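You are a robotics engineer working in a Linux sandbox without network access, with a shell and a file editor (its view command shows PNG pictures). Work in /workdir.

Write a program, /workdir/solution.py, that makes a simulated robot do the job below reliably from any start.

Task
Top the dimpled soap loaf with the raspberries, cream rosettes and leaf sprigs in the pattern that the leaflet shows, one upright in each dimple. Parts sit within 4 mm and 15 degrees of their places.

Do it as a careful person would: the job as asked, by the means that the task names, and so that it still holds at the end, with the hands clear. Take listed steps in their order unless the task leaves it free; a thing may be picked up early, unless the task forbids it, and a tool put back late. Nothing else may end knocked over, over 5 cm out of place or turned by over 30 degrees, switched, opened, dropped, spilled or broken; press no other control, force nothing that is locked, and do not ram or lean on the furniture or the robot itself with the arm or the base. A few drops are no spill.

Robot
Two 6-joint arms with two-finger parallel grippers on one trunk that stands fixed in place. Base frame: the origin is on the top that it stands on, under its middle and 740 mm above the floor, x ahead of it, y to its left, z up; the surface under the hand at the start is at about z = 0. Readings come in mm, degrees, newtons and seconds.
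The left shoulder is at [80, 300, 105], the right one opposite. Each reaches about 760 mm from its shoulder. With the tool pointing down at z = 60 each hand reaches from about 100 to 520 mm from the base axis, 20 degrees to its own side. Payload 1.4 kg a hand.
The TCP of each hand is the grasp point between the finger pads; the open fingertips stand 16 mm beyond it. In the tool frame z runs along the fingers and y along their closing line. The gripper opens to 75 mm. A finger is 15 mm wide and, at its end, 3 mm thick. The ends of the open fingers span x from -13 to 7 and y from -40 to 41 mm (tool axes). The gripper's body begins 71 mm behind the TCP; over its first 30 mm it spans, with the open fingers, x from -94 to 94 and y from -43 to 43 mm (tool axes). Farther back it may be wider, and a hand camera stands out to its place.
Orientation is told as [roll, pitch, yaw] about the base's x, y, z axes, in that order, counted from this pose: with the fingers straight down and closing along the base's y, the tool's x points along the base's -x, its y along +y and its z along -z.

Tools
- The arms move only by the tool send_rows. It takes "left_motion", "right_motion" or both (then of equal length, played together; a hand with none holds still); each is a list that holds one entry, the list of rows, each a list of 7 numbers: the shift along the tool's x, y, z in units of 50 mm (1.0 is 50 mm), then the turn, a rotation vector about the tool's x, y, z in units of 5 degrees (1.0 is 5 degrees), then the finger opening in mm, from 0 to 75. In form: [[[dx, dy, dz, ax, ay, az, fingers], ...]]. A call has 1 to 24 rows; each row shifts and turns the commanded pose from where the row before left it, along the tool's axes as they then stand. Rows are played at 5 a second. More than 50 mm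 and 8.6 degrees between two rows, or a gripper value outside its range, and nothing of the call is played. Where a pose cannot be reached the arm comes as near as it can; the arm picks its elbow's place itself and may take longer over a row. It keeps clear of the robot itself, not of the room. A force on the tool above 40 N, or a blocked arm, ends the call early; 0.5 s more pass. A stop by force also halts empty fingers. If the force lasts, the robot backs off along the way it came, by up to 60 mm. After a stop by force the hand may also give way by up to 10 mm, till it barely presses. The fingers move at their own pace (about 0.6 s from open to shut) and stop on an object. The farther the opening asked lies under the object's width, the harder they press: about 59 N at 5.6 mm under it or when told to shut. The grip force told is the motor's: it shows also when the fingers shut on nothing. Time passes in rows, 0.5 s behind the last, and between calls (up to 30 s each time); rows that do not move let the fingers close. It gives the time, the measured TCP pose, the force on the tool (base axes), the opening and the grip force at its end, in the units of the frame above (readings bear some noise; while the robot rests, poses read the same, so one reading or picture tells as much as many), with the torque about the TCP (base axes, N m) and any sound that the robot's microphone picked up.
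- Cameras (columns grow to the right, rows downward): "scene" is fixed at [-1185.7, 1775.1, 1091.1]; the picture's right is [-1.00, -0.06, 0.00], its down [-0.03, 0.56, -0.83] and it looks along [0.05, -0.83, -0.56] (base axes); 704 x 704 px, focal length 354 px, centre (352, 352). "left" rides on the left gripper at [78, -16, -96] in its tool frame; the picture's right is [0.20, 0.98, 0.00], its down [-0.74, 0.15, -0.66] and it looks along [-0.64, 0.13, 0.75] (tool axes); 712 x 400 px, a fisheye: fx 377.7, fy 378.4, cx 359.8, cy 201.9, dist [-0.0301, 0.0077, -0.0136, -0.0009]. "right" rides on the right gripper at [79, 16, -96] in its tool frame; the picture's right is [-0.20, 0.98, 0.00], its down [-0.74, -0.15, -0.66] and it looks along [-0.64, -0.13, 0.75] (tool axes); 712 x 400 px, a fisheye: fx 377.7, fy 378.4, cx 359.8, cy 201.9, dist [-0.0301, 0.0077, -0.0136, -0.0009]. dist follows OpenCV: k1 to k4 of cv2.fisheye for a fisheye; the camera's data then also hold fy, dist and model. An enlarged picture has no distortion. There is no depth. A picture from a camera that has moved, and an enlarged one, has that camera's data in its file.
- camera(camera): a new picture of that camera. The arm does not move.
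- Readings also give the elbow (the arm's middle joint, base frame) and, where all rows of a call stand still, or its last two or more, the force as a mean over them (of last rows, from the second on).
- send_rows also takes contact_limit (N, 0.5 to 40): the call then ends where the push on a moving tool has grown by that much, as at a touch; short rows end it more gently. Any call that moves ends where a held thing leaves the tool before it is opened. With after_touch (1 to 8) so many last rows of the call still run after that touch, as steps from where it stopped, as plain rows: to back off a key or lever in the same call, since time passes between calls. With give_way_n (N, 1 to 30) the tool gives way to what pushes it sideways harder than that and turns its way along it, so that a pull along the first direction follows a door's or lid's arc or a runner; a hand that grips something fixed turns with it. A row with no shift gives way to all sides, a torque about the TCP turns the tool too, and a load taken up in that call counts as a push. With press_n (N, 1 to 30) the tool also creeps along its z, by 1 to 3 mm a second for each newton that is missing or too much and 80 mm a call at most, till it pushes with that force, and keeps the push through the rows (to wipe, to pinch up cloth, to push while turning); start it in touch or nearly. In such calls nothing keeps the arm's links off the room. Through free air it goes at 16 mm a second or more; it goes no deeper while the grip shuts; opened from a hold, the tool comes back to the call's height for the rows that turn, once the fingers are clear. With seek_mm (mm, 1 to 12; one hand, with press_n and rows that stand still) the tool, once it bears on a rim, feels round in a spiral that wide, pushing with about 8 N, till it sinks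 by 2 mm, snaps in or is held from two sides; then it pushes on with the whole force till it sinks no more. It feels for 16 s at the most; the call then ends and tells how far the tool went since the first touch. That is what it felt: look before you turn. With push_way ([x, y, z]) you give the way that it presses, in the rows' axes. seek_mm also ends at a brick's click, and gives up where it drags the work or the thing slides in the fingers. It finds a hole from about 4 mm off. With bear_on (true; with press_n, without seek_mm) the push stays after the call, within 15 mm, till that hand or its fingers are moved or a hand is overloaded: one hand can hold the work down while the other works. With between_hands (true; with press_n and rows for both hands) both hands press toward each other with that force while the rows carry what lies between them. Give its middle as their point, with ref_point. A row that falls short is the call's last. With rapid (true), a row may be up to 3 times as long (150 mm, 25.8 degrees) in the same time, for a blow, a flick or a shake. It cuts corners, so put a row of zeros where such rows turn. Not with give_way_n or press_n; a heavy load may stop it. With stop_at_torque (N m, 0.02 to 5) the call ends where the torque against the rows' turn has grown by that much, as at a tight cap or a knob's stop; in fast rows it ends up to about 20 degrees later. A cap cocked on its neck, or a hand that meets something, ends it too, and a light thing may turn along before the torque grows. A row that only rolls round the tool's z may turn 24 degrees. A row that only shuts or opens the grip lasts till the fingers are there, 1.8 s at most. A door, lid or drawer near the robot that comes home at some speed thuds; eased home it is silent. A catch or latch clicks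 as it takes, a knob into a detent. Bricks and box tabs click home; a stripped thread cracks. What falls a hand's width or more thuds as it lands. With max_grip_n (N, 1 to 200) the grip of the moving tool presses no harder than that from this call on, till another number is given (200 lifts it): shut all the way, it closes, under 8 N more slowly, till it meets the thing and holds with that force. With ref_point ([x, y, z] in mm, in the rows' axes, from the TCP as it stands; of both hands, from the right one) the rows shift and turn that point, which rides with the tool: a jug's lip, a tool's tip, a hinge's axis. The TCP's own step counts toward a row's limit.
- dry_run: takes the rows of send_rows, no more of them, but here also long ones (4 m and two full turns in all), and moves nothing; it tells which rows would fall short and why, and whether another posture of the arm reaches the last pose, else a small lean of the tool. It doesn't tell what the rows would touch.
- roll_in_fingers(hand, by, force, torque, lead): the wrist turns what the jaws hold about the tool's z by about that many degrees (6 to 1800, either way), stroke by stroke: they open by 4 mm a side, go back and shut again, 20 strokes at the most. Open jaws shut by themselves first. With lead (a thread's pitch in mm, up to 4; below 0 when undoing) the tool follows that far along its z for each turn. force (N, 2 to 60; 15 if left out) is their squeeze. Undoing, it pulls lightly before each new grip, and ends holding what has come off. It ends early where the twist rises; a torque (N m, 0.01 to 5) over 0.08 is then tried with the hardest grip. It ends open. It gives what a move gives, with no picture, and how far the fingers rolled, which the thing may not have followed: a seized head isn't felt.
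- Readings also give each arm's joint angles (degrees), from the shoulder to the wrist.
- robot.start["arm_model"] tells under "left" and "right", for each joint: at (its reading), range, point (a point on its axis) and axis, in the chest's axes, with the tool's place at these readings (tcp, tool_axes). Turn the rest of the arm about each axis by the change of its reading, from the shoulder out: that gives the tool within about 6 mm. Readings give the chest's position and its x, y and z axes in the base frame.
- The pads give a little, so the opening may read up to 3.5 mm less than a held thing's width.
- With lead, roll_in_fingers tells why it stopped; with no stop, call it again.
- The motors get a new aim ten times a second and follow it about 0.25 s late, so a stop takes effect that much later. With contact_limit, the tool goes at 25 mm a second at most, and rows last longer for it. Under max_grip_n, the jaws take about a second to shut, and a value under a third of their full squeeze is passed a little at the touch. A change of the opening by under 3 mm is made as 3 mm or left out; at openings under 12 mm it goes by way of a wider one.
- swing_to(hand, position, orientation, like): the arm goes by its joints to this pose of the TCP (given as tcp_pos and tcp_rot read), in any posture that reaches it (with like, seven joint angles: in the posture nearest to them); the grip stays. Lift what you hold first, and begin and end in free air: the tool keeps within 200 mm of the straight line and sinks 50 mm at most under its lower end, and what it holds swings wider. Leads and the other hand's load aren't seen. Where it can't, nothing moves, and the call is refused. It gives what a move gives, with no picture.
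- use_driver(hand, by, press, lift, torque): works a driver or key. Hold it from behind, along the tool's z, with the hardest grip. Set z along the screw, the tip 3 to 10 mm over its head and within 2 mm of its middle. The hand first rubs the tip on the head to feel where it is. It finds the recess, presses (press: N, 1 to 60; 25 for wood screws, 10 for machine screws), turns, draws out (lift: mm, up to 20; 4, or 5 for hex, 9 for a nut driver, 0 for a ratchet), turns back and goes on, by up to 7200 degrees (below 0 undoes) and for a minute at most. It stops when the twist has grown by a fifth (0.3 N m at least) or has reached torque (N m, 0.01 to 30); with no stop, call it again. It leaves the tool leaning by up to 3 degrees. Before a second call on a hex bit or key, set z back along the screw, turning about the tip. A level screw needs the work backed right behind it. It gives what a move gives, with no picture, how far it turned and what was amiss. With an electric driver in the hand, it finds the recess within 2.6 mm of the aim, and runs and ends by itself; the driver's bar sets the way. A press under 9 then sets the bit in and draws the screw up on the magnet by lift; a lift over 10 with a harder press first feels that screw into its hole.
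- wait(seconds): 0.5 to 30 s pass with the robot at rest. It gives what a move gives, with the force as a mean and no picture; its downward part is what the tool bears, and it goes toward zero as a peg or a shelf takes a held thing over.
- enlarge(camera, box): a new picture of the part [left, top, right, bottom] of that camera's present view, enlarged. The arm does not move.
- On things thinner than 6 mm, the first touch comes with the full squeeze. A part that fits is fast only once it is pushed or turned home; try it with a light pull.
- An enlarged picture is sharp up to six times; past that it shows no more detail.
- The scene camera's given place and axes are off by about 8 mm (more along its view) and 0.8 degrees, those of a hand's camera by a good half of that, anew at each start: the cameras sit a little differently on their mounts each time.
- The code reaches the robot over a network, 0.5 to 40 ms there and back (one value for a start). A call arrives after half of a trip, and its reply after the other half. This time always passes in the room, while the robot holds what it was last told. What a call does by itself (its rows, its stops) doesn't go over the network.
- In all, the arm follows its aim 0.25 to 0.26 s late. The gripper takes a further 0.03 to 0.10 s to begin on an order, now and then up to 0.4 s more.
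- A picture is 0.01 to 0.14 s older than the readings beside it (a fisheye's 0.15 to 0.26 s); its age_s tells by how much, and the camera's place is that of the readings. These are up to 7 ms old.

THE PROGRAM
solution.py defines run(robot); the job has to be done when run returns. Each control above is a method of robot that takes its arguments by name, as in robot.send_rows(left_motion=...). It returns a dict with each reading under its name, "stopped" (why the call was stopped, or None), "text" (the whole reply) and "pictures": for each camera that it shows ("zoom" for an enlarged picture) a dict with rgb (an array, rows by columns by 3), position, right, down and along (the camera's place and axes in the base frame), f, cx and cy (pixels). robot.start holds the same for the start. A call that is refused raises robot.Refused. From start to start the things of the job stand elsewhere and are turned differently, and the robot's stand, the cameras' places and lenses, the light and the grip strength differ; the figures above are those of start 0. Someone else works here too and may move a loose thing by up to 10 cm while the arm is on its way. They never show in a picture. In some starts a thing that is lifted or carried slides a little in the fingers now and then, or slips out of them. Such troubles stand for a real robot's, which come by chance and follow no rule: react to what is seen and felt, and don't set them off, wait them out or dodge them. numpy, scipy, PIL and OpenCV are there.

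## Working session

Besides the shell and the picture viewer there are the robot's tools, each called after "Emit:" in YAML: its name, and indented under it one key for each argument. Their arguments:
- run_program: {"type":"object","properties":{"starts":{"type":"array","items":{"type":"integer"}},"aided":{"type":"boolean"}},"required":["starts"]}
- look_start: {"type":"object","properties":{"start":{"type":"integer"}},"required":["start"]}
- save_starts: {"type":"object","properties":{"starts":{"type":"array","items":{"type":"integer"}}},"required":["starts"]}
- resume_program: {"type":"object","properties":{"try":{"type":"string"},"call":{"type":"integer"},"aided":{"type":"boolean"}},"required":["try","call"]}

Start 0 reads:
time_s: 0.0
left_tcp_pos: [392.7, 296.7, 114.7]
left_tcp_rot: [-0.2, 2.3, 0.0]
left_ft_force: [0.6, -0.8, -0.2]
left_moment: [0.01, 0.01, -0.01]
left_grip_width: 75.0
left_gripper_force: 0.1
left_joint angles: [0.4, 25.6, 0.0, 75.9, 80.8, 89.7, 0.4]
left_elbow: [194.0, 298.9, 342.9]
right_tcp_pos: [398.6, -296.2, 119.2]
right_tcp_rot: [0.3, 1.7, -0.2]
right_ft_force: [0.0, 0.1, -0.5]
right_moment: [0.04, 0.0, 0.01]
right_grip_width: 75.0
right_gripper_force: 0.0
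right_joint angles: [0.4, 26.5, 0.0, 73.4, 81.7, 89.7, 0.6]
right_elbow: [197.9, -299.1, 341.0]
chest position: [-0.1, -0.0, 105.1]
chest axes: [[1.0, 0.0, 0.0], [0.0, 1.0, 0.0], [0.0, 0.0, 1.0]]
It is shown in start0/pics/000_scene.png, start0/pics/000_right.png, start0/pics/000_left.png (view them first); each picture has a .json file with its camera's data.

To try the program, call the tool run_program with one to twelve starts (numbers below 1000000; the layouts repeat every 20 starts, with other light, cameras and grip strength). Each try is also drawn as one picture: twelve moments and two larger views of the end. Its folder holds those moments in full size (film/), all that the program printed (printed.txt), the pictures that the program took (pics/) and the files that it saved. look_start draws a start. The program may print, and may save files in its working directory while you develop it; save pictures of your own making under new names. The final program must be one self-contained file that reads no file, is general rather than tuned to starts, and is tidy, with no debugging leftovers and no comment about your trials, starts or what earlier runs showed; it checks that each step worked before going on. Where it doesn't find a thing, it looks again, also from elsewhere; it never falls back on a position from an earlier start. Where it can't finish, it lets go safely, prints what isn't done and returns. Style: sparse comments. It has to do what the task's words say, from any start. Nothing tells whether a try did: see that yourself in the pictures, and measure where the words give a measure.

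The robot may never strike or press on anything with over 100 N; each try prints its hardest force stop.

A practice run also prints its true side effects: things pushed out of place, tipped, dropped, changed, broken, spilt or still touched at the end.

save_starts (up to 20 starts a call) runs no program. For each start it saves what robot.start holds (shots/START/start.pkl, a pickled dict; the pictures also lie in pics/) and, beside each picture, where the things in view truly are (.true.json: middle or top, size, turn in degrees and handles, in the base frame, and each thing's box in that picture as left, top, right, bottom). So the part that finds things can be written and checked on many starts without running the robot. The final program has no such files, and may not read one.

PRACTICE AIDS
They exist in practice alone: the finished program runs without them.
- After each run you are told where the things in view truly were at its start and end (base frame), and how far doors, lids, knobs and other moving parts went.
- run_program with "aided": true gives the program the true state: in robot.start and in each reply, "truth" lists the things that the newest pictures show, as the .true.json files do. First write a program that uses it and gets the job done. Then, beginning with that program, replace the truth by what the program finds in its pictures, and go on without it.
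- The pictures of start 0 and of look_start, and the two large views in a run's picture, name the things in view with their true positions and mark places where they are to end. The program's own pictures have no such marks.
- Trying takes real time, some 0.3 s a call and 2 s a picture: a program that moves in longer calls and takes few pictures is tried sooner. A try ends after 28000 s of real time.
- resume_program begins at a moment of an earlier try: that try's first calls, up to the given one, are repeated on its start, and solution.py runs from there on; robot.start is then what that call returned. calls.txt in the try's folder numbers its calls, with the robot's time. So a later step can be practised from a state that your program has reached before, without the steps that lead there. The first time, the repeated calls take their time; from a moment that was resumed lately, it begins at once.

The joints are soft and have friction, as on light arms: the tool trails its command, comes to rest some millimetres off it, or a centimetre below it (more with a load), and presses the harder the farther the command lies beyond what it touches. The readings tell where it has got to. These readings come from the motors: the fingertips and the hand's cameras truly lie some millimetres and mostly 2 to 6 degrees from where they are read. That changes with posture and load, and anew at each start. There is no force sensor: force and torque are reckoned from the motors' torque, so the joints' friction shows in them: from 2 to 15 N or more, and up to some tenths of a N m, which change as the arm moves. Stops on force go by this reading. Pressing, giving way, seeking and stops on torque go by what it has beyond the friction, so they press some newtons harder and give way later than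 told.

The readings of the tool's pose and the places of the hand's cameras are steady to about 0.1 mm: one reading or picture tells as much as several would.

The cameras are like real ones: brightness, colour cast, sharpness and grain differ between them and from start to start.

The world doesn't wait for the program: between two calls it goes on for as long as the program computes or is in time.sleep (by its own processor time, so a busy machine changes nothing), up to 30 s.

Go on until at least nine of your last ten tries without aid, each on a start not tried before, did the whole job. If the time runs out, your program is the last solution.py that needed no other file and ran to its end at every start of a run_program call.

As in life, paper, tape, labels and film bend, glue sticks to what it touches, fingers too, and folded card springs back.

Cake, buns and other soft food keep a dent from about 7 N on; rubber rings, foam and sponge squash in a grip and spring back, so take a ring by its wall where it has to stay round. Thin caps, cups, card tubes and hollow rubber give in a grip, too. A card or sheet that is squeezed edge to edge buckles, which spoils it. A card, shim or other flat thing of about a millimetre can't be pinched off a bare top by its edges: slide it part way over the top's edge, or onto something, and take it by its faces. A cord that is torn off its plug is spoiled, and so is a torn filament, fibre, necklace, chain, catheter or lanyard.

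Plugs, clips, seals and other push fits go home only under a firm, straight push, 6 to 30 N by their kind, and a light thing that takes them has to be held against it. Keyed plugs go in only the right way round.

```bash
cd /workdir; ls -laR . | head -50; cat start0/pics/*.json; nproc; free -g; python3 -c "import cv2, scipy, numpy; print(cv2.__version__, scipy.__version__, numpy.__version__)"
```

```text
.:
total 16
drwxr-xr-x  4 agent agent 4096 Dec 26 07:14 .
drwxr-xr-x 22 root  root  4096 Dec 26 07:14 ..
drwxr-xr-x  2 agent agent 4096 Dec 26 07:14 pics
drwxr-xr-x  3 agent agent 4096 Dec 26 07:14 start0

./pics:
total 8
drwxr-xr-x 2 agent agent 4096 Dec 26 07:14 .
drwxr-xr-x 4 agent agent 4096 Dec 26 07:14 ..

./start0:
total 12
drwxr-xr-x 3 agent agent 4096 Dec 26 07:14 .
drwxr-xr-x 4 agent agent 4096 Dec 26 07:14 ..
drwxr-xr-x 2 agent agent 4096 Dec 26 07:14 pics

./start0/pics:
total 1204
drwxr-xr-x 2 agent agent   4096 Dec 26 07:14 .
drwxr-xr-x 3 agent agent   4096 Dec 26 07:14 ..
-rw-r--r-- 1 agent agent    271 Jan  1  1970 000_left.json
-rw-r--r-- 1 agent agent 269001 Jan  1  1970 000_left.png
-rw-r--r-- 1 agent agent    276 Jan  1  1970 000_right.json
-rw-r--r-- 1 agent agent 306579 Jan  1  1970 000_right.png
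-rw-r--r-- 1 agent agent    199 Jan  1  1970 000_scene.json
-rw-r--r-- 1 agent agent 631655 Jan  1  1970 000_scene.png
{"position": [318.2, 280.7, 214.3], "right": [-0.2029, 0.9792, 0.0046], "down": [0.765, 0.1556, 0.625], "along": [0.6113, 0.1304, -0.7807], "f": 377.7, "cx": 359.8, "cy": 201.9, "fy": 378.4, "dist": [-0.0301, 0.0077, -0.0136, -0.0009], "model": "fisheye", "age_s": 0.206}{"position": [323.2, -280.3, 217.7], "right": [0.2064, 0.9784, -0.0013], "down": [0.7577, -0.1591, 0.6329], "along": [0.6191, -0.1316, -0.7743], "f": 377.7, "cx": 359.8, "cy": 201.9, "fy": 378.4, "dist": [-0.0301, 0.0077, -0.0136, -0.0009], "model": "fisheye", "age_s": 0.209}{"position": [-1185.7, 1775.1, 1091.1], "right": [-0.9981, -0.0615, 0.0], "down": [-0.0344, 0.5586, -0.8287], "along": [0.051, -0.8271, -0.5597], "f": 353.5, "cx": 352.0, "cy": 352.0, "age_s": 0.064}2
               total        used        free      shared  buff/cache   available
Mem:               3           0           3           0           0           3
Swap:              0           0           0
4.12.0 1.16.1 2.3.5
```

View /workdir/start0/pics/000_scene.png

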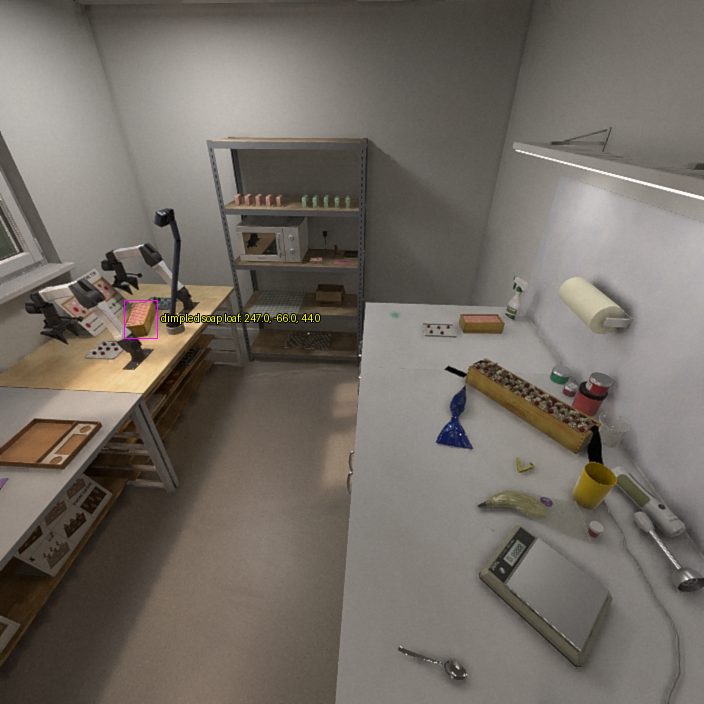

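View /workdir/start0/pics/000_right.png

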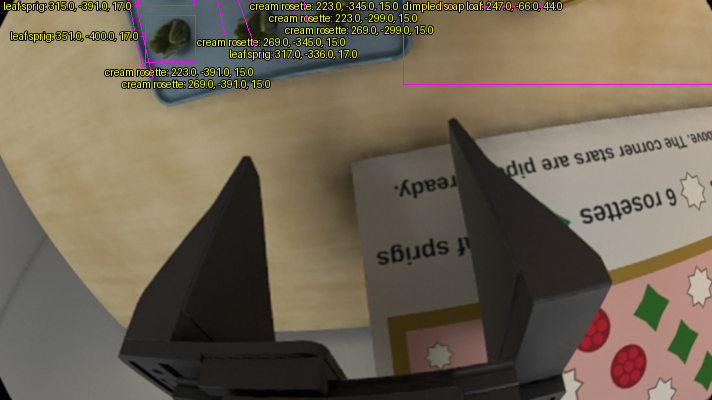

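View /workdir/start0/pics/000_left.png

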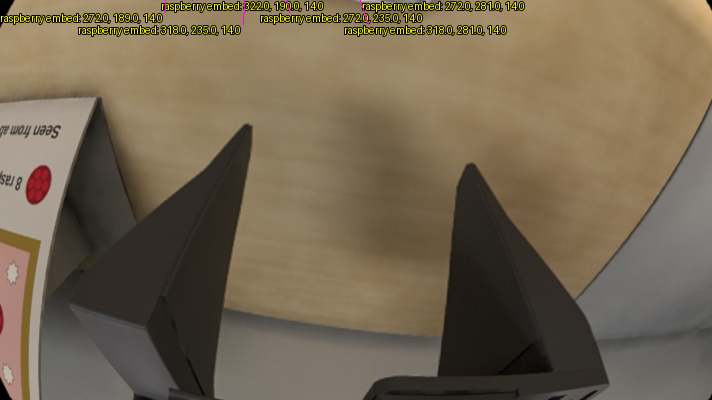

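Emit:
save_starts:
  starts: [0,1,2,3,4,5,6,7,8,9,10,11,12,13,14,15,16,17,18,19]

```text
shots/0: start.pkl, pics/000_scene.true.json, pics/000_right.true.json, pics/000_left.true.json
shots/1: start.pkl, pics/000_scene.true.json, pics/000_right.true.json, pics/000_left.true.json
shots/2: start.pkl, pics/000_scene.true.json, pics/000_right.true.json, pics/000_left.true.json
shots/3: start.pkl, pics/000_scene.true.json, pics/000_right.true.json, pics/000_left.true.json
shots/4: start.pkl, pics/000_scene.true.json, pics/000_right.true.json, pics/000_left.true.json
shots/5: start.pkl, pics/000_scene.true.json, pics/000_right.true.json, pics/000_left.true.json
shots/6: start.pkl, pics/000_scene.true.json, pics/000_right.true.json, pics/000_left.true.json
shots/7: start.pkl, pics/000_scene.true.json, pics/000_right.true.json, pics/000_left.true.json
shots/8: start.pkl, pics/000_scene.true.json, pics/000_right.true.json, pics/000_left.true.json
shots/9: start.pkl, pics/000_scene.true.json, pics/000_right.true.json, pics/000_left.true.json
shots/10: start.pkl, pics/000_scene.true.json, pics/000_right.true.json, pics/000_left.true.json
shots/11: start.pkl, pics/000_scene.true.json, pics/000_right.true.json, pics/000_left.true.json
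shots/12: start.pkl, pics/000_scene.true.json, pics/000_right.true.json, pics/000_left.true.json
shots/13: start.pkl, pics/000_scene.true.json, pics/000_right.true.json, pics/000_left.true.json
shots/14: start.pkl, pics/000_scene.true.json, pics/000_right.true.json, pics/000_left.true.json
shots/15: start.pkl, pics/000_scene.true.json, pics/000_right.true.json, pics/000_left.true.json
shots/16: start.pkl, pics/000_scene.true.json, pics/000_right.true.json, pics/000_left.true.json
shots/17: start.pkl, pics/000_scene.true.json, pics/000_right.true.json, pics/000_left.true.json
shots/18: start.pkl, pics/000_scene.true.json, pics/000_right.true.json, pics/000_left.true.json
shots/19: start.pkl, pics/000_scene.true.json, pics/000_right.true.json, pics/000_left.true.json
```

Emit:
look_start:
  start: 1

```text
time_s: 0.0
left_tcp_pos: [397.3, 296.2, 112.3]
left_tcp_rot: [-0.4, 1.2, 0.0]
left_ft_force: [0.7, -1.0, -0.6]
left_moment: [-0.02, -0.03, 0.02]
left_grip_width: 75.0
left_gripper_force: 0.1
left_joint angles: [0.4, 25.6, 0.0, 76.2, 79.4, 89.6, 0.4]
left_elbow: [194.0, 299.0, 343.0]
right_tcp_pos: [398.4, -296.7, 118.9]
right_tcp_rot: [0.5, 1.7, 0.6]
right_ft_force: [0.3, 0.2, 0.2]
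right_moment: [-0.02, 0.02, -0.01]
right_grip_width: 75.0
right_gripper_force: 0.0
right_joint angles: [0.4, 26.5, 0.0, 73.5, 81.7, 89.5, -0.2]
right_elbow: [198.0, -298.9, 341.1]
chest position: [0.1, -0.0, 105.1]
chest axes: [[1.0, 0.0, 0.0], [0.0, 1.0, 0.0], [0.0, 0.0, 1.0]]
pictures: runs/002_start1/pics/000_scene.png, runs/002_start1/pics/000_right.png, runs/002_start1/pics/000_left.png
```

```bash
cd /workdir; ls -R shots/0; cat shots/0/pics/000_scene.true.json; echo; cat shots/0/pics/000_right.true.json; echo; python3 -c "
import pickle,numpy as np
d=pickle.load(open('shots/0/start.pkl','rb'))
for k,v in d.items():
    if k=='pictures':
        for c,p in v.items(): print(c,{a:(b if a!='rgb' else b.shape) for a,b in p.items()})
    else: print(k,repr(v))
"
```

```text
shots/0:
pics
start.pkl

shots/0/pics:
000_left.json
000_left.png
000_left.true.json
000_right.json
000_right.png
000_right.true.json
000_scene.json
000_scene.png
000_scene.true.json
{"time_s": 0.0, "things": [{"name": "dimpled soap loaf", "centre": [247.0, -66.0, 44.0], "size": [332.0, 108.0, 87.0], "yaw": 110.0, "tilt": 0, "foot_top_z": [0.0, 87.0], "box": [124, 300, 157, 338]}, {"name": "raspberry embed", "centre": [322.0, 190.0, 14.0], "size": [21.0, 21.0, 20.0], "yaw": -65.0, "tilt": 0, "foot_top_z": [4.0, 24.0]}, {"name": "raspberry embed", "centre": [272.0, 281.0, 14.0], "size": [21.0, 21.0, 20.0], "yaw": 51.0, "tilt": 0, "foot_top_z": [4.0, 24.0]}, {"name": "raspberry embed", "centre": [272.0, 235.0, 14.0], "size": [21.0, 21.0, 20.0], "yaw": 98.0, "tilt": 0, "foot_top_z": [4.0, 24.0]}, {"name": "raspberry embed", "centre": [272.0, 189.0, 14.0], "size": [21.0, 21.0, 20.0], "yaw": 145.0, "tilt": 0, "foot_top_z": [4.0, 24.0]}, {"name": "raspberry embed", "centre": [318.0, 281.0, 14.0], "size":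 [21.0, 21.0, 20.0], "yaw": -168.0, "tilt": 0, "foot_top_z": [4.0, 24.0]}, {"name": "raspberry embed", "centre": [318.0, 235.0, 14.0], "size": [21.0, 21.0, 20.0], "yaw": -121.0, "tilt": 0, "foot_top_z": [4.0, 24.0]}, {"name": "cream rosette", "centre": [223.0, -299.0, 15.0], "size": [22.0, 20.0, 21.0], "yaw": -90.0, "tilt": 0, "foot_top_z": [4.0, 26.0]}, {"name": "cream rosette", "centre": [223.0, -345.0, 15.0], "size": [22.0, 20.0, 21.0], "yaw": -43.0, "tilt": 0, "foot_top_z": [4.0, 26.0]}, {"name": "cream rosette", "centre": [223.0, -391.0, 15.0], "size": [22.0, 20.0, 21.0], "yaw": 4.0, "tilt": 0, "foot_top_z": [4.0, 26.0]}, {"name": "cream rosette", "centre": [269.0, -299.0, 15.0], "size": [22.0, 20.0, 21.0], "yaw": 51.0, "tilt": 0, "foot_top_z": [4.0, 26.0]}, {"name": "cream rosette", "centre": [269.0, -345.0, 15.0], "size": [22.0, 20.0, 21.0], "yaw": 98.0, "tilt": 0, "foot_top_z": [4.0, 26.0]}, {"name": "cream rosette", "centre": [269.0, -391.0, 15.0], "size": [22.0, 20.0, 21.0], "yaw": 145.0, "tilt": 0, "foot_top_z": [4.0, 26.0]}, {"name": "leaf sprig", "centre": [317.0, -336.0, 17.0], "size": [21.0, 21.0, 26.0], "yaw": -143.0, "tilt": 0, "foot_top_z": [4.0, 30.0]}, {"name": "leaf sprig", "centre": [351.0, -400.0, 17.0], "size": [21.0, 21.0, 26.0], "yaw": 8.0, "tilt": 0, "foot_top_z": [4.0, 30.0]}, {"name": "leaf sprig", "centre": [315.0, -391.0, 17.0], "size": [21.0, 21.0, 26.0], "yaw": 4.0, "tilt": 0, "foot_top_z": [4.0, 30.0]}]}
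{"time_s": 0.0, "things": [{"name": "dimpled soap loaf", "centre": [247.0, -66.0, 44.0], "size": [332.0, 108.0, 87.0], "yaw": 110.0, "tilt": 0, "foot_top_z": [0.0, 87.0], "box": [403, -201, 751, 84]}, {"name": "raspberry embed", "centre": [322.0, 190.0, 14.0], "size": [21.0, 21.0, 20.0], "yaw": -65.0, "tilt": 0, "foot_top_z": [4.0, 24.0]}, {"name": "raspberry embed", "centre": [272.0, 281.0, 14.0], "size": [21.0, 21.0, 20.0], "yaw": 51.0, "tilt": 0, "foot_top_z": [4.0, 24.0]}, {"name": "raspberry embed", "centre": [272.0, 235.0, 14.0], "size": [21.0, 21.0, 20.0], "yaw": 98.0, "tilt": 0, "foot_top_z": [4.0, 24.0]}, {"name": "raspberry embed", "centre": [272.0, 189.0, 14.0], "size": [21.0, 21.0, 20.0], "yaw": 145.0, "tilt": 0, "foot_top_z": [4.0, 24.0]}, {"name": "raspberry embed", "centre": [318.0, 281.0, 14.0], "size": [21.0, 21.0, 20.0], "yaw": -168.0, "tilt": 0, "foot_top_z": [4.0, 24.0]}, {"name": "raspberry embed", "centre": [318.0, 235.0, 14.0], "size": [21.0, 21.0, 20.0], "yaw": -121.0, "tilt": 0, "foot_top_z": [4.0, 24.0]}, {"name": "cream rosette", "centre": [223.0, -299.0, 15.0], "size": [22.0, 20.0, 21.0], "yaw": -90.0, "tilt": 0, "foot_top_z": [4.0, 26.0], "box": [269, -201, 320, -177]}, {"name": "cream rosette", "centre": [223.0, -345.0, 15.0], "size": [22.0, 20.0, 21.0], "yaw": -43.0, "tilt": 0, "foot_top_z": [4.0, 26.0], "box": [179, -191, 246, -147]}, {"name": "cream rosette", "centre": [223.0, -391.0, 15.0], "size": [22.0, 20.0, 21.0], "yaw": 4.0, "tilt": 0, "foot_top_z": [4.0, 26.0], "box": [105, -164, 180, -108]}, {"name": "cream rosette", "centre": [269.0, -299.0, 15.0], "size": [22.0, 20.0, 21.0], "yaw": 51.0, "tilt": 0, "foot_top_z": [4.0, 26.0], "box": [285, -157, 330, -118]}, {"name": "cream rosette", "centre": [269.0, -345.0, 15.0], "size": [22.0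, 20.0, 21.0], "yaw": 98.0, "tilt": 0, "foot_top_z": [4.0, 26.0], "box": [197, -138, 253, -93]}, {"name": "cream rosette", "centre": [269.0, -391.0, 15.0], "size": [22.0, 20.0, 21.0], "yaw": 145.0, "tilt": 0, "foot_top_z": [4.0, 26.0], "box": [122, -108, 182, -58]}, {"name": "leaf sprig", "centre": [317.0, -336.0, 17.0], "size": [21.0, 21.0, 26.0], "yaw": -143.0, "tilt": 0, "foot_top_z": [4.0, 30.0], "box": [229, -72, 281, -24]}, {"name": "leaf sprig", "centre": [351.0, -400.0, 17.0], "size": [21.0, 21.0, 26.0], "yaw": 8.0, "tilt": 0, "foot_top_z": [4.0, 30.0], "box": [145, 15, 195, 62]}, {"name": "leaf sprig", "centre": [315.0, -391.0, 17.0], "size": [21.0, 21.0, 26.0], "yaw": 4.0, "tilt": 0, "foot_top_z": [4.0, 30.0], "box": [138, -44, 194, 5]}]}
stopped None
text 'time_s: 0.0\nleft_tcp_pos: [392.7, 296.7, 114.7]\nleft_tcp_rot: [-0.2, 2.3, 0.0]\nleft_ft_force: [0.6, -0.8, -0.2]\nleft_moment: [0.01, 0.01, -0.01]\nleft_grip_width: 75.0\nleft_gripper_force: 0.1\nleft_joint angles: [0.4, 25.6, 0.0, 75.9, 80.8, 89.7, 0.4]\nleft_elbow: [194.0, 298.9, 342.9]\nright_tcp_pos: [398.6, -296.2, 119.2]\nright_tcp_rot: [0.3, 1.7, -0.2]\nright_ft_force: [0.0, 0.1, -0.5]\nright_moment: [0.04, 0.0, 0.01]\nright_grip_width: 75.0\nright_gripper_force: 0.0\nright_joint angles: [0.4, 26.5, 0.0, 73.4, 81.7, 89.7, 0.6]\nright_elbow: [197.9, -299.1, 341.0]\nchest position: [-0.1, -0.0, 105.1]\nchest axes: [[1.0, 0.0, 0.0], [0.0, 1.0, 0.0], [0.0, 0.0, 1.0]]'
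time_s 0.0
left_tcp_pos [392.7, 296.7, 114.7]
left_tcp_rot [-0.2, 2.3, 0.0]
left_ft_force [0.6, -0.8, -0.2]
left_moment [0.01, 0.01, -0.01]
left_grip_width 75.0
left_gripper_force 0.1
left_joint angles [0.4, 25.6, 0.0, 75.9, 80.8, 89.7, 0.4]
left_elbow [194.0, 298.9, 342.9]
right_tcp_pos [398.6, -296.2, 119.2]
right_tcp_rot [0.3, 1.7, -0.2]
right_ft_force [0.0, 0.1, -0.5]
right_moment [0.04, 0.0, 0.01]
right_grip_width 75.0
right_gripper_force 0.0
right_joint angles [0.4, 26.5, 0.0, 73.4, 81.7, 89.7, 0.6]
right_elbow [197.9, -299.1, 341.0]
chest position [-0.1, -0.0, 105.1]
chest axes [[1.0, 0.0, 0.0], [0.0, 1.0, 0.0], [0.0, 0.0, 1.0]]
scene {'position': array([-1185.7,  1775.1,  1091.1]), 'right': array([-0.9981, -0.0615,  0.    ]), 'down': array([-0.0344,  0.5586, -0.8287]), 'along': array([ 0.051 , -0.8271, -0.5597]), 'f': 353.5, 'cx': 352.0, 'cy': 352.0, 'age_s': 0.064, 'rgb': (704, 704, 3)}
right {'position': array([ 323.2, -280.3,  217.7]), 'right': array([ 0.2064,  0.9784, -0.0013]), 'down': array([ 0.7577, -0.1591,  0.6329]), 'along': array([ 0.6191, -0.1316, -0.7743]), 'f': 377.7, 'cx': 359.8, 'cy': 201.9, 'fy': 378.4, 'dist': array([-0.0301,  0.0077, -0.0136, -0.0009]), 'model': 'fisheye', 'age_s': 0.209, 'rgb': (400, 712, 3)}
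left {'position': array([318.2, 280.7, 214.3]), 'right': array([-0.2029,  0.9792,  0.0046]), 'down': array([0.765 , 0.1556, 0.625 ]), 'along': array([ 0.6113,  0.1304, -0.7807]), 'f': 377.7, 'cx': 359.8, 'cy': 201.9, 'fy': 378.4, 'dist': array([-0.0301,  0.0077, -0.0136, -0.0009]), 'model': 'fisheye', 'age_s': 0.206, 'rgb': (400, 712, 3)}
arm_model {'left': {'at': [0.39, 25.61, 0.0, 75.91, 80.8, 89.74, 0.42], 'range': [[-148.0, 173.0], [-88.0, 118.0], [0.0, 0.0], [2.0, 175.0], [-88.0, 88.0], [2.0, 178.0], [-118.0, 118.0]], 'point': [[60.0, 300.0, -40.9], [80.0, 299.8, 0.0], [80.0, 299.8, 0.0], [194.1, 299.1, 238.1], [446.1, 297.4, 248.0], [482.6, 297.1, 172.5], [441.7, 297.2, 138.8]], 'axis': [[0.0, 0.0, -1.0], [0.0068, 1.0, 0.0], [0.0, 0.0, 0.0], [0.0068, 1.0, 0.0], [0.0068, 1.0, 0.0], [0.9992, -0.0068, -0.0404], [0.0404, 0.0043, 0.9992]], 'slides': [False, False, False, False, False, False, False], 'tcp': [392.5, 296.7, 9.7], 'tool_axes': [[-0.9992, -0.0005, 0.0404], [-0.0007, 1.0, -0.0043], [-0.0404, -0.0043, -0.9992]]}, 'right': {'at': [0.39, 26.52, 0.0, 73.44, 81.73, 89.71, 0.57], 'range': [[-148.0, 173.0], [-88.0, 118.0], [0.0, 0.0], [2.0, 175.0], [-88.0, 88.0], [2.0, 178.0], [-118.0, 118.0]], 'point': [[60.0, -300.0, -40.9], [80.0, -299.8, 0.0], [80.0, -299.8, 0.0], [197.9, -299.0, 236.3], [449.6, -297.4, 253.0], [486.8, -297.1, 177.8], [446.3, -297.2, 143.7]], 'axis': [[0.0, 0.0, 1.0], [-0.0067, 1.0, 0.0], [0.0, 0.0, 0.0], [-0.0067, 1.0, 0.0], [-0.0067, 1.0, 0.0], [-0.9995, -0.0067, 0.0296], [-0.0296, 0.0048, -0.9996]], 'slides': [False, False, False, False, False, False, False], 'tcp': [398.5, -296.4, 14.1], 'tool_axes': [[-0.9996, 0.0032, 0.0296], [0.0033, 1.0, 0.0047], [-0.0296, 0.0048, -0.9996]]}}
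```

View /workdir/runs/002_start1/pics/000_scene.png

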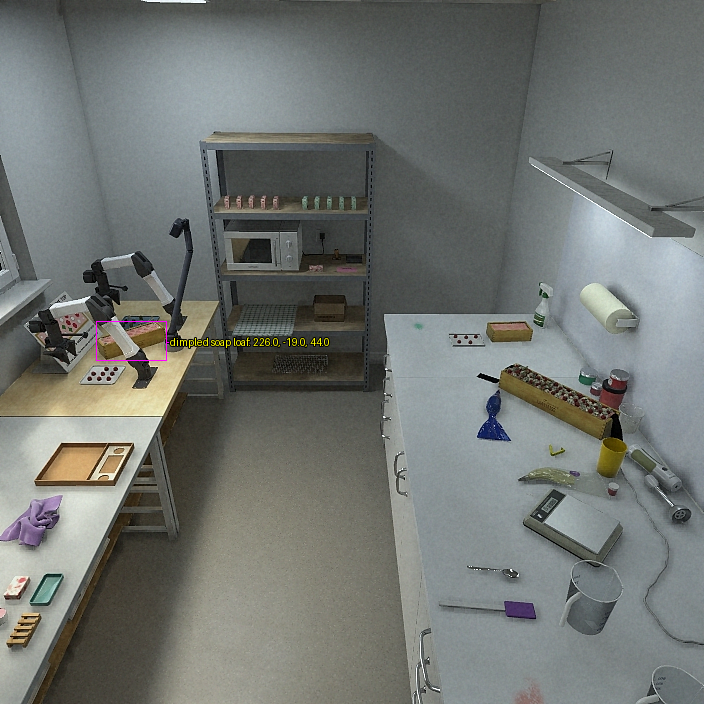

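```bash
cd /workdir; python3 -c "
import json
for s in range(20):
    d=json.load(open(f'shots/{s}/pics/000_scene.true.json'))
    print('==',s, [k for k in d])
    from collections import defaultdict
    g=defaultdict(list)
    for t in d['things']: g[t['name']].append(t)
    for n,l in g.items():
        print('  ',n,len(l),l[0]['size'],[(int(t['centre'][0]),int(t['centre'][1])) for t in l], l[0]['yaw'] if 'loaf' in n else '')
"
python3 -c "
from PIL import Image
import numpy as np,pickle
W=Image.new('RGB',(5*400,4*330))
for s in range(20):
    d=pickle.load(open(f'/workdir/shots/{s}/start.pkl','rb'))
    p=d['pictures']['scene']
    v=np.array([250,0,60])-p['position']
    u=p['cx']+p['f']*v@p['right']/(v@p['along']); w=p['cy']+p['f']*v@p['down']/(v@p['along'])
    print(s,p['position'],round(u),round(w),p['f'])
    im=Image.fromarray(p['rgb']).crop((int(u-120),int(w-110),int(u+120),int(w+88))).resize((400,330),Image.LANCZOS)
    W.paste(im,((s%5)*400,(s//5)*330))
W.save('/workdir/pics/all_scene.png')
"
```

```text
== 0 ['time_s', 'things']
   dimpled soap loaf 1 [332.0, 108.0, 87.0] [(247, -66)] 110.0
   raspberry embed 6 [21.0, 21.0, 20.0] [(322, 190), (272, 281), (272, 235), (272, 189), (318, 281), (318, 235)] 
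   cream rosette 6 [22.0, 20.0, 21.0] [(223, -299), (223, -345), (223, -391), (269, -299), (269, -345), (269, -391)] 
   leaf sprig 3 [21.0, 21.0, 26.0] [(317, -336), (351, -400), (315, -391)] 
== 1 ['time_s', 'things']
   dimpled soap loaf 1 [332.0, 108.0, 87.0] [(226, -19)] -139.0
   raspberry embed 7 [21.0, 21.0, 20.0] [(226, 331), (226, 285), (272, 331), (272, 285), (272, 239), (318, 331), (318, 285)] 
   cream rosette 6 [22.0, 20.0, 21.0] [(223, -249), (223, -295), (223, -341), (269, -249), (269, -295), (363, -356)] 
   leaf sprig 2 [21.0, 21.0, 26.0] [(315, -249), (315, -295)] 
== 2 ['time_s', 'things']
   dimpled soap loaf 1 [332.0, 108.0, 87.0] [(199, 92)] 84.0
   raspberry embed 8 [21.0, 21.0, 20.0] [(176, 431), (176, 385), (176, 339), (222, 431), (222, 385), (222, 339), (268, 431), (276, 333)] 
   cream rosette 3 [22.0, 20.0, 21.0] [(302, -254), (219, -195), (219, -241)] 
   leaf sprig 4 [21.0, 21.0, 26.0] [(265, -149), (265, -241), (311, -149), (313, -214)] 
== 3 ['time_s', 'things']
   dimpled soap loaf 1 [332.0, 108.0, 87.0] [(312, 91)] -79.0
   raspberry embed 8 [21.0, 21.0, 20.0] [(271, 428), (271, 382), (272, 336), (317, 428), (360, 372), (318, 336), (363, 428), (357, 330)] 
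   cream rosette 6 [22.0, 20.0, 21.0] [(273, -149), (273, -195), (273, -241), (319, -149), (319, -195), (319, -241)] 
   leaf sprig 1 [21.0, 21.0, 26.0] [(365, -149)] 
== 4 ['time_s', 'things']
   dimpled soap loaf 1 [332.0, 108.0, 87.0] [(269, 40)] -110.0
   raspberry embed 8 [21.0, 21.0, 20.0] [(222, 379), (320, 285), (225, 287), (268, 380), (269, 334), (271, 288), (314, 382), (315, 336)] 
   cream rosette 6 [22.0, 20.0, 21.0] [(223, -199), (223, -245), (223, -291), (269, -199), (269, -245), (269, -291)] 
   leaf sprig 1 [21.0, 21.0, 26.0] [(355, -283)] 
== 5 ['time_s', 'things']
   dimpled soap loaf 1 [332.0, 108.0, 87.0] [(312, -119)] 154.0
   raspberry embed 5 [21.0, 21.0, 20.0] [(132, 46), (132, 111), (165, 78), (207, 118), (166, 162)] 
   cream rosette 6 [22.0, 20.0, 21.0] [(472, -294), (504, -328), (535, -361), (506, -263), (537, -296), (569, -330)] 
   leaf sprig 4 [21.0, 21.0, 26.0] [(540, -231), (571, -265), (619, -283), (574, -200)] 
== 6 ['time_s', 'things']
   dimpled soap loaf 1 [332.0, 108.0, 87.0] [(198, -15)] -103.0
   raspberry embed 5 [21.0, 21.0, 20.0] [(222, 331), (279, 238), (222, 239), (268, 331), (268, 285)] 
   cream rosette 6 [22.0, 20.0, 21.0] [(173, -249), (173, -295), (304, -346), (219, -249), (219, -295), (219, -341)] 
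   leaf sprig 4 [21.0, 21.0, 26.0] [(265, -249), (265, -295), (174, -341), (311, -249)] 
== 7 ['time_s', 'things']
   dimpled soap loaf 1 [332.0, 108.0, 87.0] [(184, 39)] -71.0
   raspberry embed 5 [21.0, 21.0, 20.0] [(225, 375), (228, 329), (231, 284), (271, 378), (279, 299)] 
   cream rosette 6 [22.0, 20.0, 21.0] [(173, -199), (173, -245), (173, -291), (219, -199), (219, -245), (219, -291)] 
   leaf sprig 4 [21.0, 21.0, 26.0] [(265, -199), (265, -245), (265, -291), (304, -192)] 
== 8 ['time_s', 'things']
   dimpled soap loaf 1 [332.0, 108.0, 87.0] [(225, -100)] -103.0
   raspberry embed 5 [21.0, 21.0, 20.0] [(261, 230), (263, 184), (266, 138), (307, 233), (309, 187)] 
   cream rosette 6 [22.0, 20.0, 21.0] [(226, -337), (226, -383), (226, -429), (272, -338), (272, -384), (272, -430)] 
   leaf sprig 4 [21.0, 21.0, 26.0] [(318, -338), (318, -384), (318, -430), (361, -433)] 
== 9 ['time_s', 'things']
   dimpled soap loaf 1 [332.0, 108.0, 87.0] [(331, 53)] -88.0
   raspberry embed 8 [21.0, 21.0, 20.0] [(270, 352), (371, 286), (271, 290), (315, 383), (316, 337), (317, 291), (361, 384), (362, 338)] 
   cream rosette 6 [22.0, 20.0, 21.0] [(273, -199), (273, -245), (273, -291), (319, -199), (319, -245), (319, -291)] 
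   leaf sprig 1 [21.0, 21.0, 26.0] [(365, -199)] 
== 10 ['time_s', 'things']
   dimpled soap loaf 1 [332.0, 108.0, 87.0] [(237, -13)] -101.0
   raspberry embed 8 [21.0, 21.0, 20.0] [(236, 329), (233, 283), (230, 237), (282, 326), (279, 280), (276, 234), (328, 322), (332, 256)] 
   cream rosette 6 [22.0, 20.0, 21.0] [(223, -249), (223, -295), (223, -341), (269, -249), (269, -295), (269, -341)] 
   leaf sprig 1 [21.0, 21.0, 26.0] [(315, -249)] 
== 11 ['time_s', 'things']
   dimpled soap loaf 1 [332.0, 108.0, 87.0] [(230, -17)] -49.0
   raspberry embed 7 [21.0, 21.0, 20.0] [(219, 323), (220, 277), (265, 324), (323, 228), (267, 232), (311, 325), (312, 279)] 
   cream rosette 6 [22.0, 20.0, 21.0] [(223, -249), (223, -295), (223, -341), (269, -249), (311, -254), (269, -341)] 
   leaf sprig 2 [21.0, 21.0, 26.0] [(355, -355), (315, -295)] 
== 12 ['time_s', 'things']
   dimpled soap loaf 1 [332.0, 108.0, 87.0] [(274, -98)] -93.0
   raspberry embed 8 [21.0, 21.0, 20.0] [(276, 231), (364, 126), (276, 139), (268, 190), (322, 185), (322, 139), (368, 231), (368, 185)] 
   cream rosette 6 [22.0, 20.0, 21.0] [(273, -349), (290, -394), (273, -441), (319, -349), (363, -447), (319, -441)] 
   leaf sprig 1 [21.0, 21.0, 26.0] [(365, -349)] 
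== 13 ['time_s', 'things']
   dimpled soap loaf 1 [332.0, 108.0, 87.0] [(227, 2)] 146.0
   raspberry embed 8 [21.0, 21.0, 20.0] [(226, 331), (226, 285), (226, 239), (272, 331), (272, 285), (272, 239), (318, 331), (318, 268)] 
   cream rosette 6 [22.0, 20.0, 21.0] [(223, -249), (223, -295), (223, -341), (269, -249), (269, -295), (269, -341)] 
   leaf sprig 1 [21.0, 21.0, 26.0] [(315, -249)] 
== 14 ['time_s', 'things']
   dimpled soap loaf 1 [332.0, 108.0, 87.0] [(228, 61)] -84.0
   raspberry embed 8 [21.0, 21.0, 20.0] [(226, 381), (213, 324), (226, 289), (272, 381), (272, 335), (272, 289), (318, 381), (318, 335)] 
   cream rosette 6 [22.0, 20.0, 21.0] [(223, -199), (223, -245), (223, -291), (269, -199), (269, -245), (269, -291)] 
   leaf sprig 1 [21.0, 21.0, 26.0] [(315, -199)] 
== 15 ['time_s', 'things']
   dimpled soap loaf 1 [332.0, 108.0, 87.0] [(312, -60)] -76.0
   raspberry embed 8 [21.0, 21.0, 20.0] [(276, 281), (276, 235), (276, 189), (322, 281), (322, 235), (322, 189), (369, 182), (368, 235)] 
   cream rosette 6 [22.0, 20.0, 21.0] [(273, -299), (273, -345), (273, -391), (319, -299), (319, -345), (319, -391)] 
   leaf sprig 1 [21.0, 21.0, 26.0] [(365, -299)] 
== 16 ['time_s', 'things']
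   dimpled soap loaf 1 [332.0, 108.0, 87.0] [(256, -9)] -72.0
   raspberry embed 8 [21.0, 21.0, 20.0] [(234, 317), (234, 271), (233, 225), (280, 316), (330, 226), (279, 224), (326, 316), (326, 270)] 
   cream rosette 6 [22.0, 20.0, 21.0] [(223, -249), (223, -295), (223, -341), (269, -249), (286, -298), (355, -250)] 
   leaf sprig 1 [21.0, 21.0, 26.0] [(315, -249)] 
== 17 ['time_s', 'things']
   dimpled soap loaf 1 [332.0, 108.0, 87.0] [(258, -6)] -80.0
   raspberry embed 7 [21.0, 21.0, 20.0] [(226, 331), (226, 285), (272, 331), (272, 285), (272, 239), (318, 331), (325, 291)] 
   cream rosette 6 [22.0, 20.0, 21.0] [(223, -249), (223, -295), (223, -341), (269, -249), (269, -295), (269, -341)] 
   leaf sprig 2 [21.0, 21.0, 26.0] [(315, -249), (315, -295)] 
== 18 ['time_s', 'things']
   dimpled soap loaf 1 [332.0, 108.0, 87.0] [(209, 46)] -67.0
   raspberry embed 6 [21.0, 21.0, 20.0] [(262, 279), (214, 372), (217, 326), (221, 280), (260, 375), (263, 329)] 
   cream rosette 3 [22.0, 20.0, 21.0] [(302, -298), (219, -245), (219, -291)] 
   leaf sprig 5 [21.0, 21.0, 26.0] [(265, -199), (265, -245), (265, -291), (311, -199), (311, -245)] 
   rosette tray 1 [170.0, 210.0, 11.0] [(242, -245)] 
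== 19 ['time_s', 'things']
   dimpled soap loaf 1 [332.0, 108.0, 87.0] [(277, 1)] 107.0
   raspberry embed 8 [21.0, 21.0, 20.0] [(226, 331), (226, 285), (226, 239), (272, 331), (312, 229), (272, 239), (318, 331), (318, 285)] 
   cream rosette 6 [22.0, 20.0, 21.0] [(223, -249), (355, -353), (223, -341), (269, -249), (269, -295), (269, -341)] 
   leaf sprig 1 [21.0, 21.0, 26.0] [(315, -249)] 
0 [-1185.7  1775.1  1091.1] 131 321 353.5
1 [-915.6 2550.5 1421.5] 131 343 537.9
2 [-1927.3  -421.2  1413.2] 589 328 395.0
3 [-86.6  12.2 622. ] 384 361 310.7
4 [-1302.4  1710.8  1280.1] 140 272 376.8
5 [-2047.7   463.7   556.4] 124 372 322.0
6 [-1150.8  1858.6  1062.1] 130 328 342.6
7 [-1306.9  1942.1   912.9] 132 326 348.5
8 [-516.4 1983.9 1394.4] 130 368 424.7
9 [-87.5   3.9 620.2] 363 350 321.4
10 [-1313.9  1945.1  1491.4] 138 279 487.9
11 [-1456.7  1978.9  1367.1] 135 273 510.2
12 [-991.  1911.8  703.6] 134 367 326.0
13 [-1238.4  2032.   1416.6] 130 299 479.7
14 [-1651.6  2009.2  1251.1] 144 254 548.8
15 [-1264.   1420.9  1458.3] 135 243 417.9
16 [-1366.6  1934.8  1462.7] 137 274 495.6
17 [-1297.9  1588.3  1362.4] 137 263 384.9
18 [-1522.6  2664.6  1078.3] 132 330 592.0
19 [-1299.5  2221.4  1050.9] 132 329 467.5
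```

View /workdir/pics/all_scene.png

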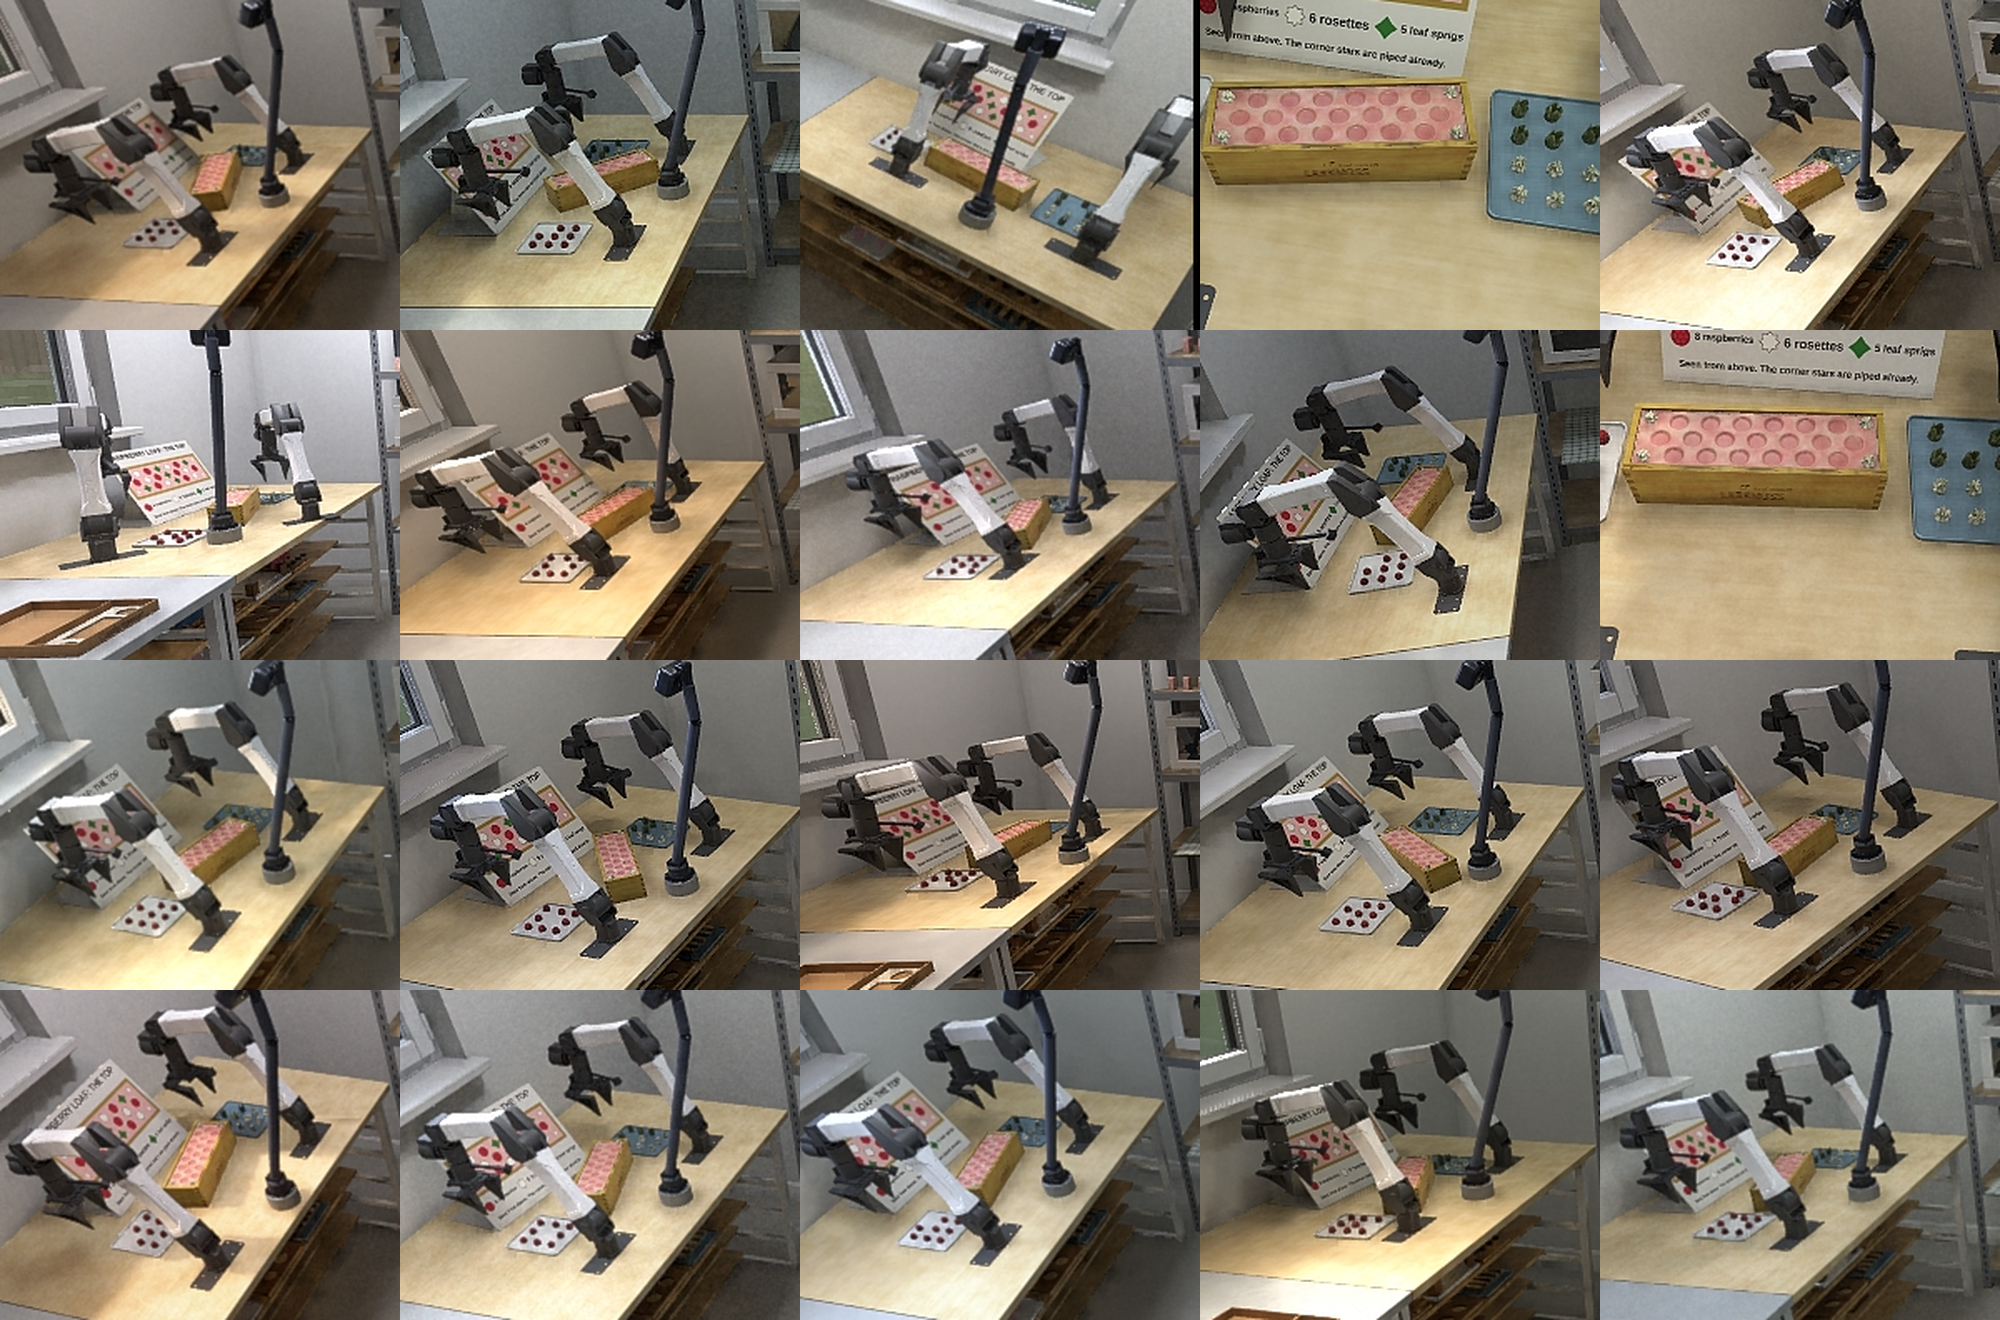

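View /workdir/shots/3/pics/000_scene.png

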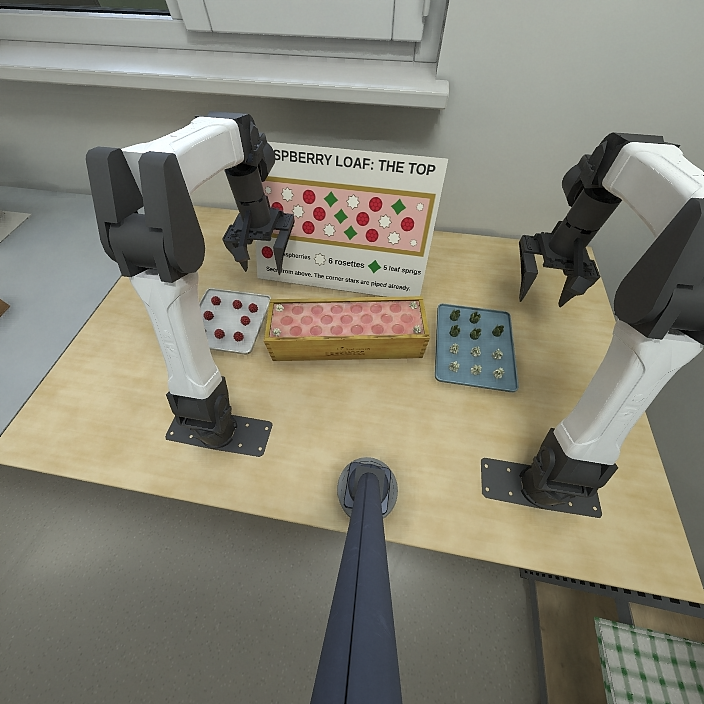

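View /workdir/shots/9/pics/000_scene.png

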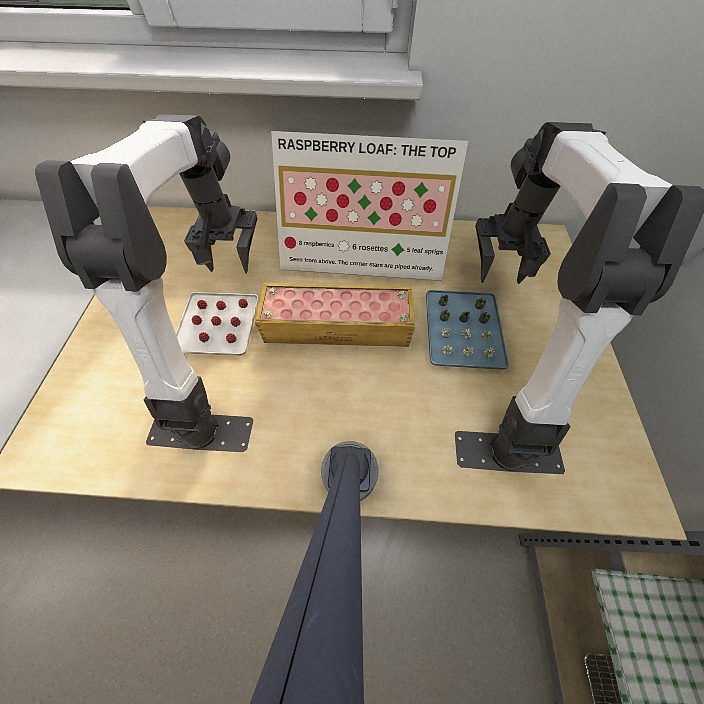

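```bash
cd /workdir; python3 -c "
from PIL import Image
import numpy as np,pickle
W=Image.new('RGB',(1600,1000))
W.paste(Image.open('shots/9/pics/000_scene.png').crop((250,120,470,395)).resize((800,1000),Image.LANCZOS),(0,0))
W.paste(Image.open('shots/3/pics/000_scene.png').crop((240,120,460,395)).resize((800,1000),Image.LANCZOS),(800,0))
W.save('pics/z39.png')
W=Image.new('RGB',(5*400,8*225))
for s in range(20):
    for i,c in enumerate(['left','right']):
        im=Image.open(f'shots/{s}/pics/000_{c}.png').resize((400,225),Image.LANCZOS)
        W.paste(im,((s%5)*400,((s//5)*2+i)*225))
W.save('pics/all_hand.png')
"
```

```text
(no output)
```

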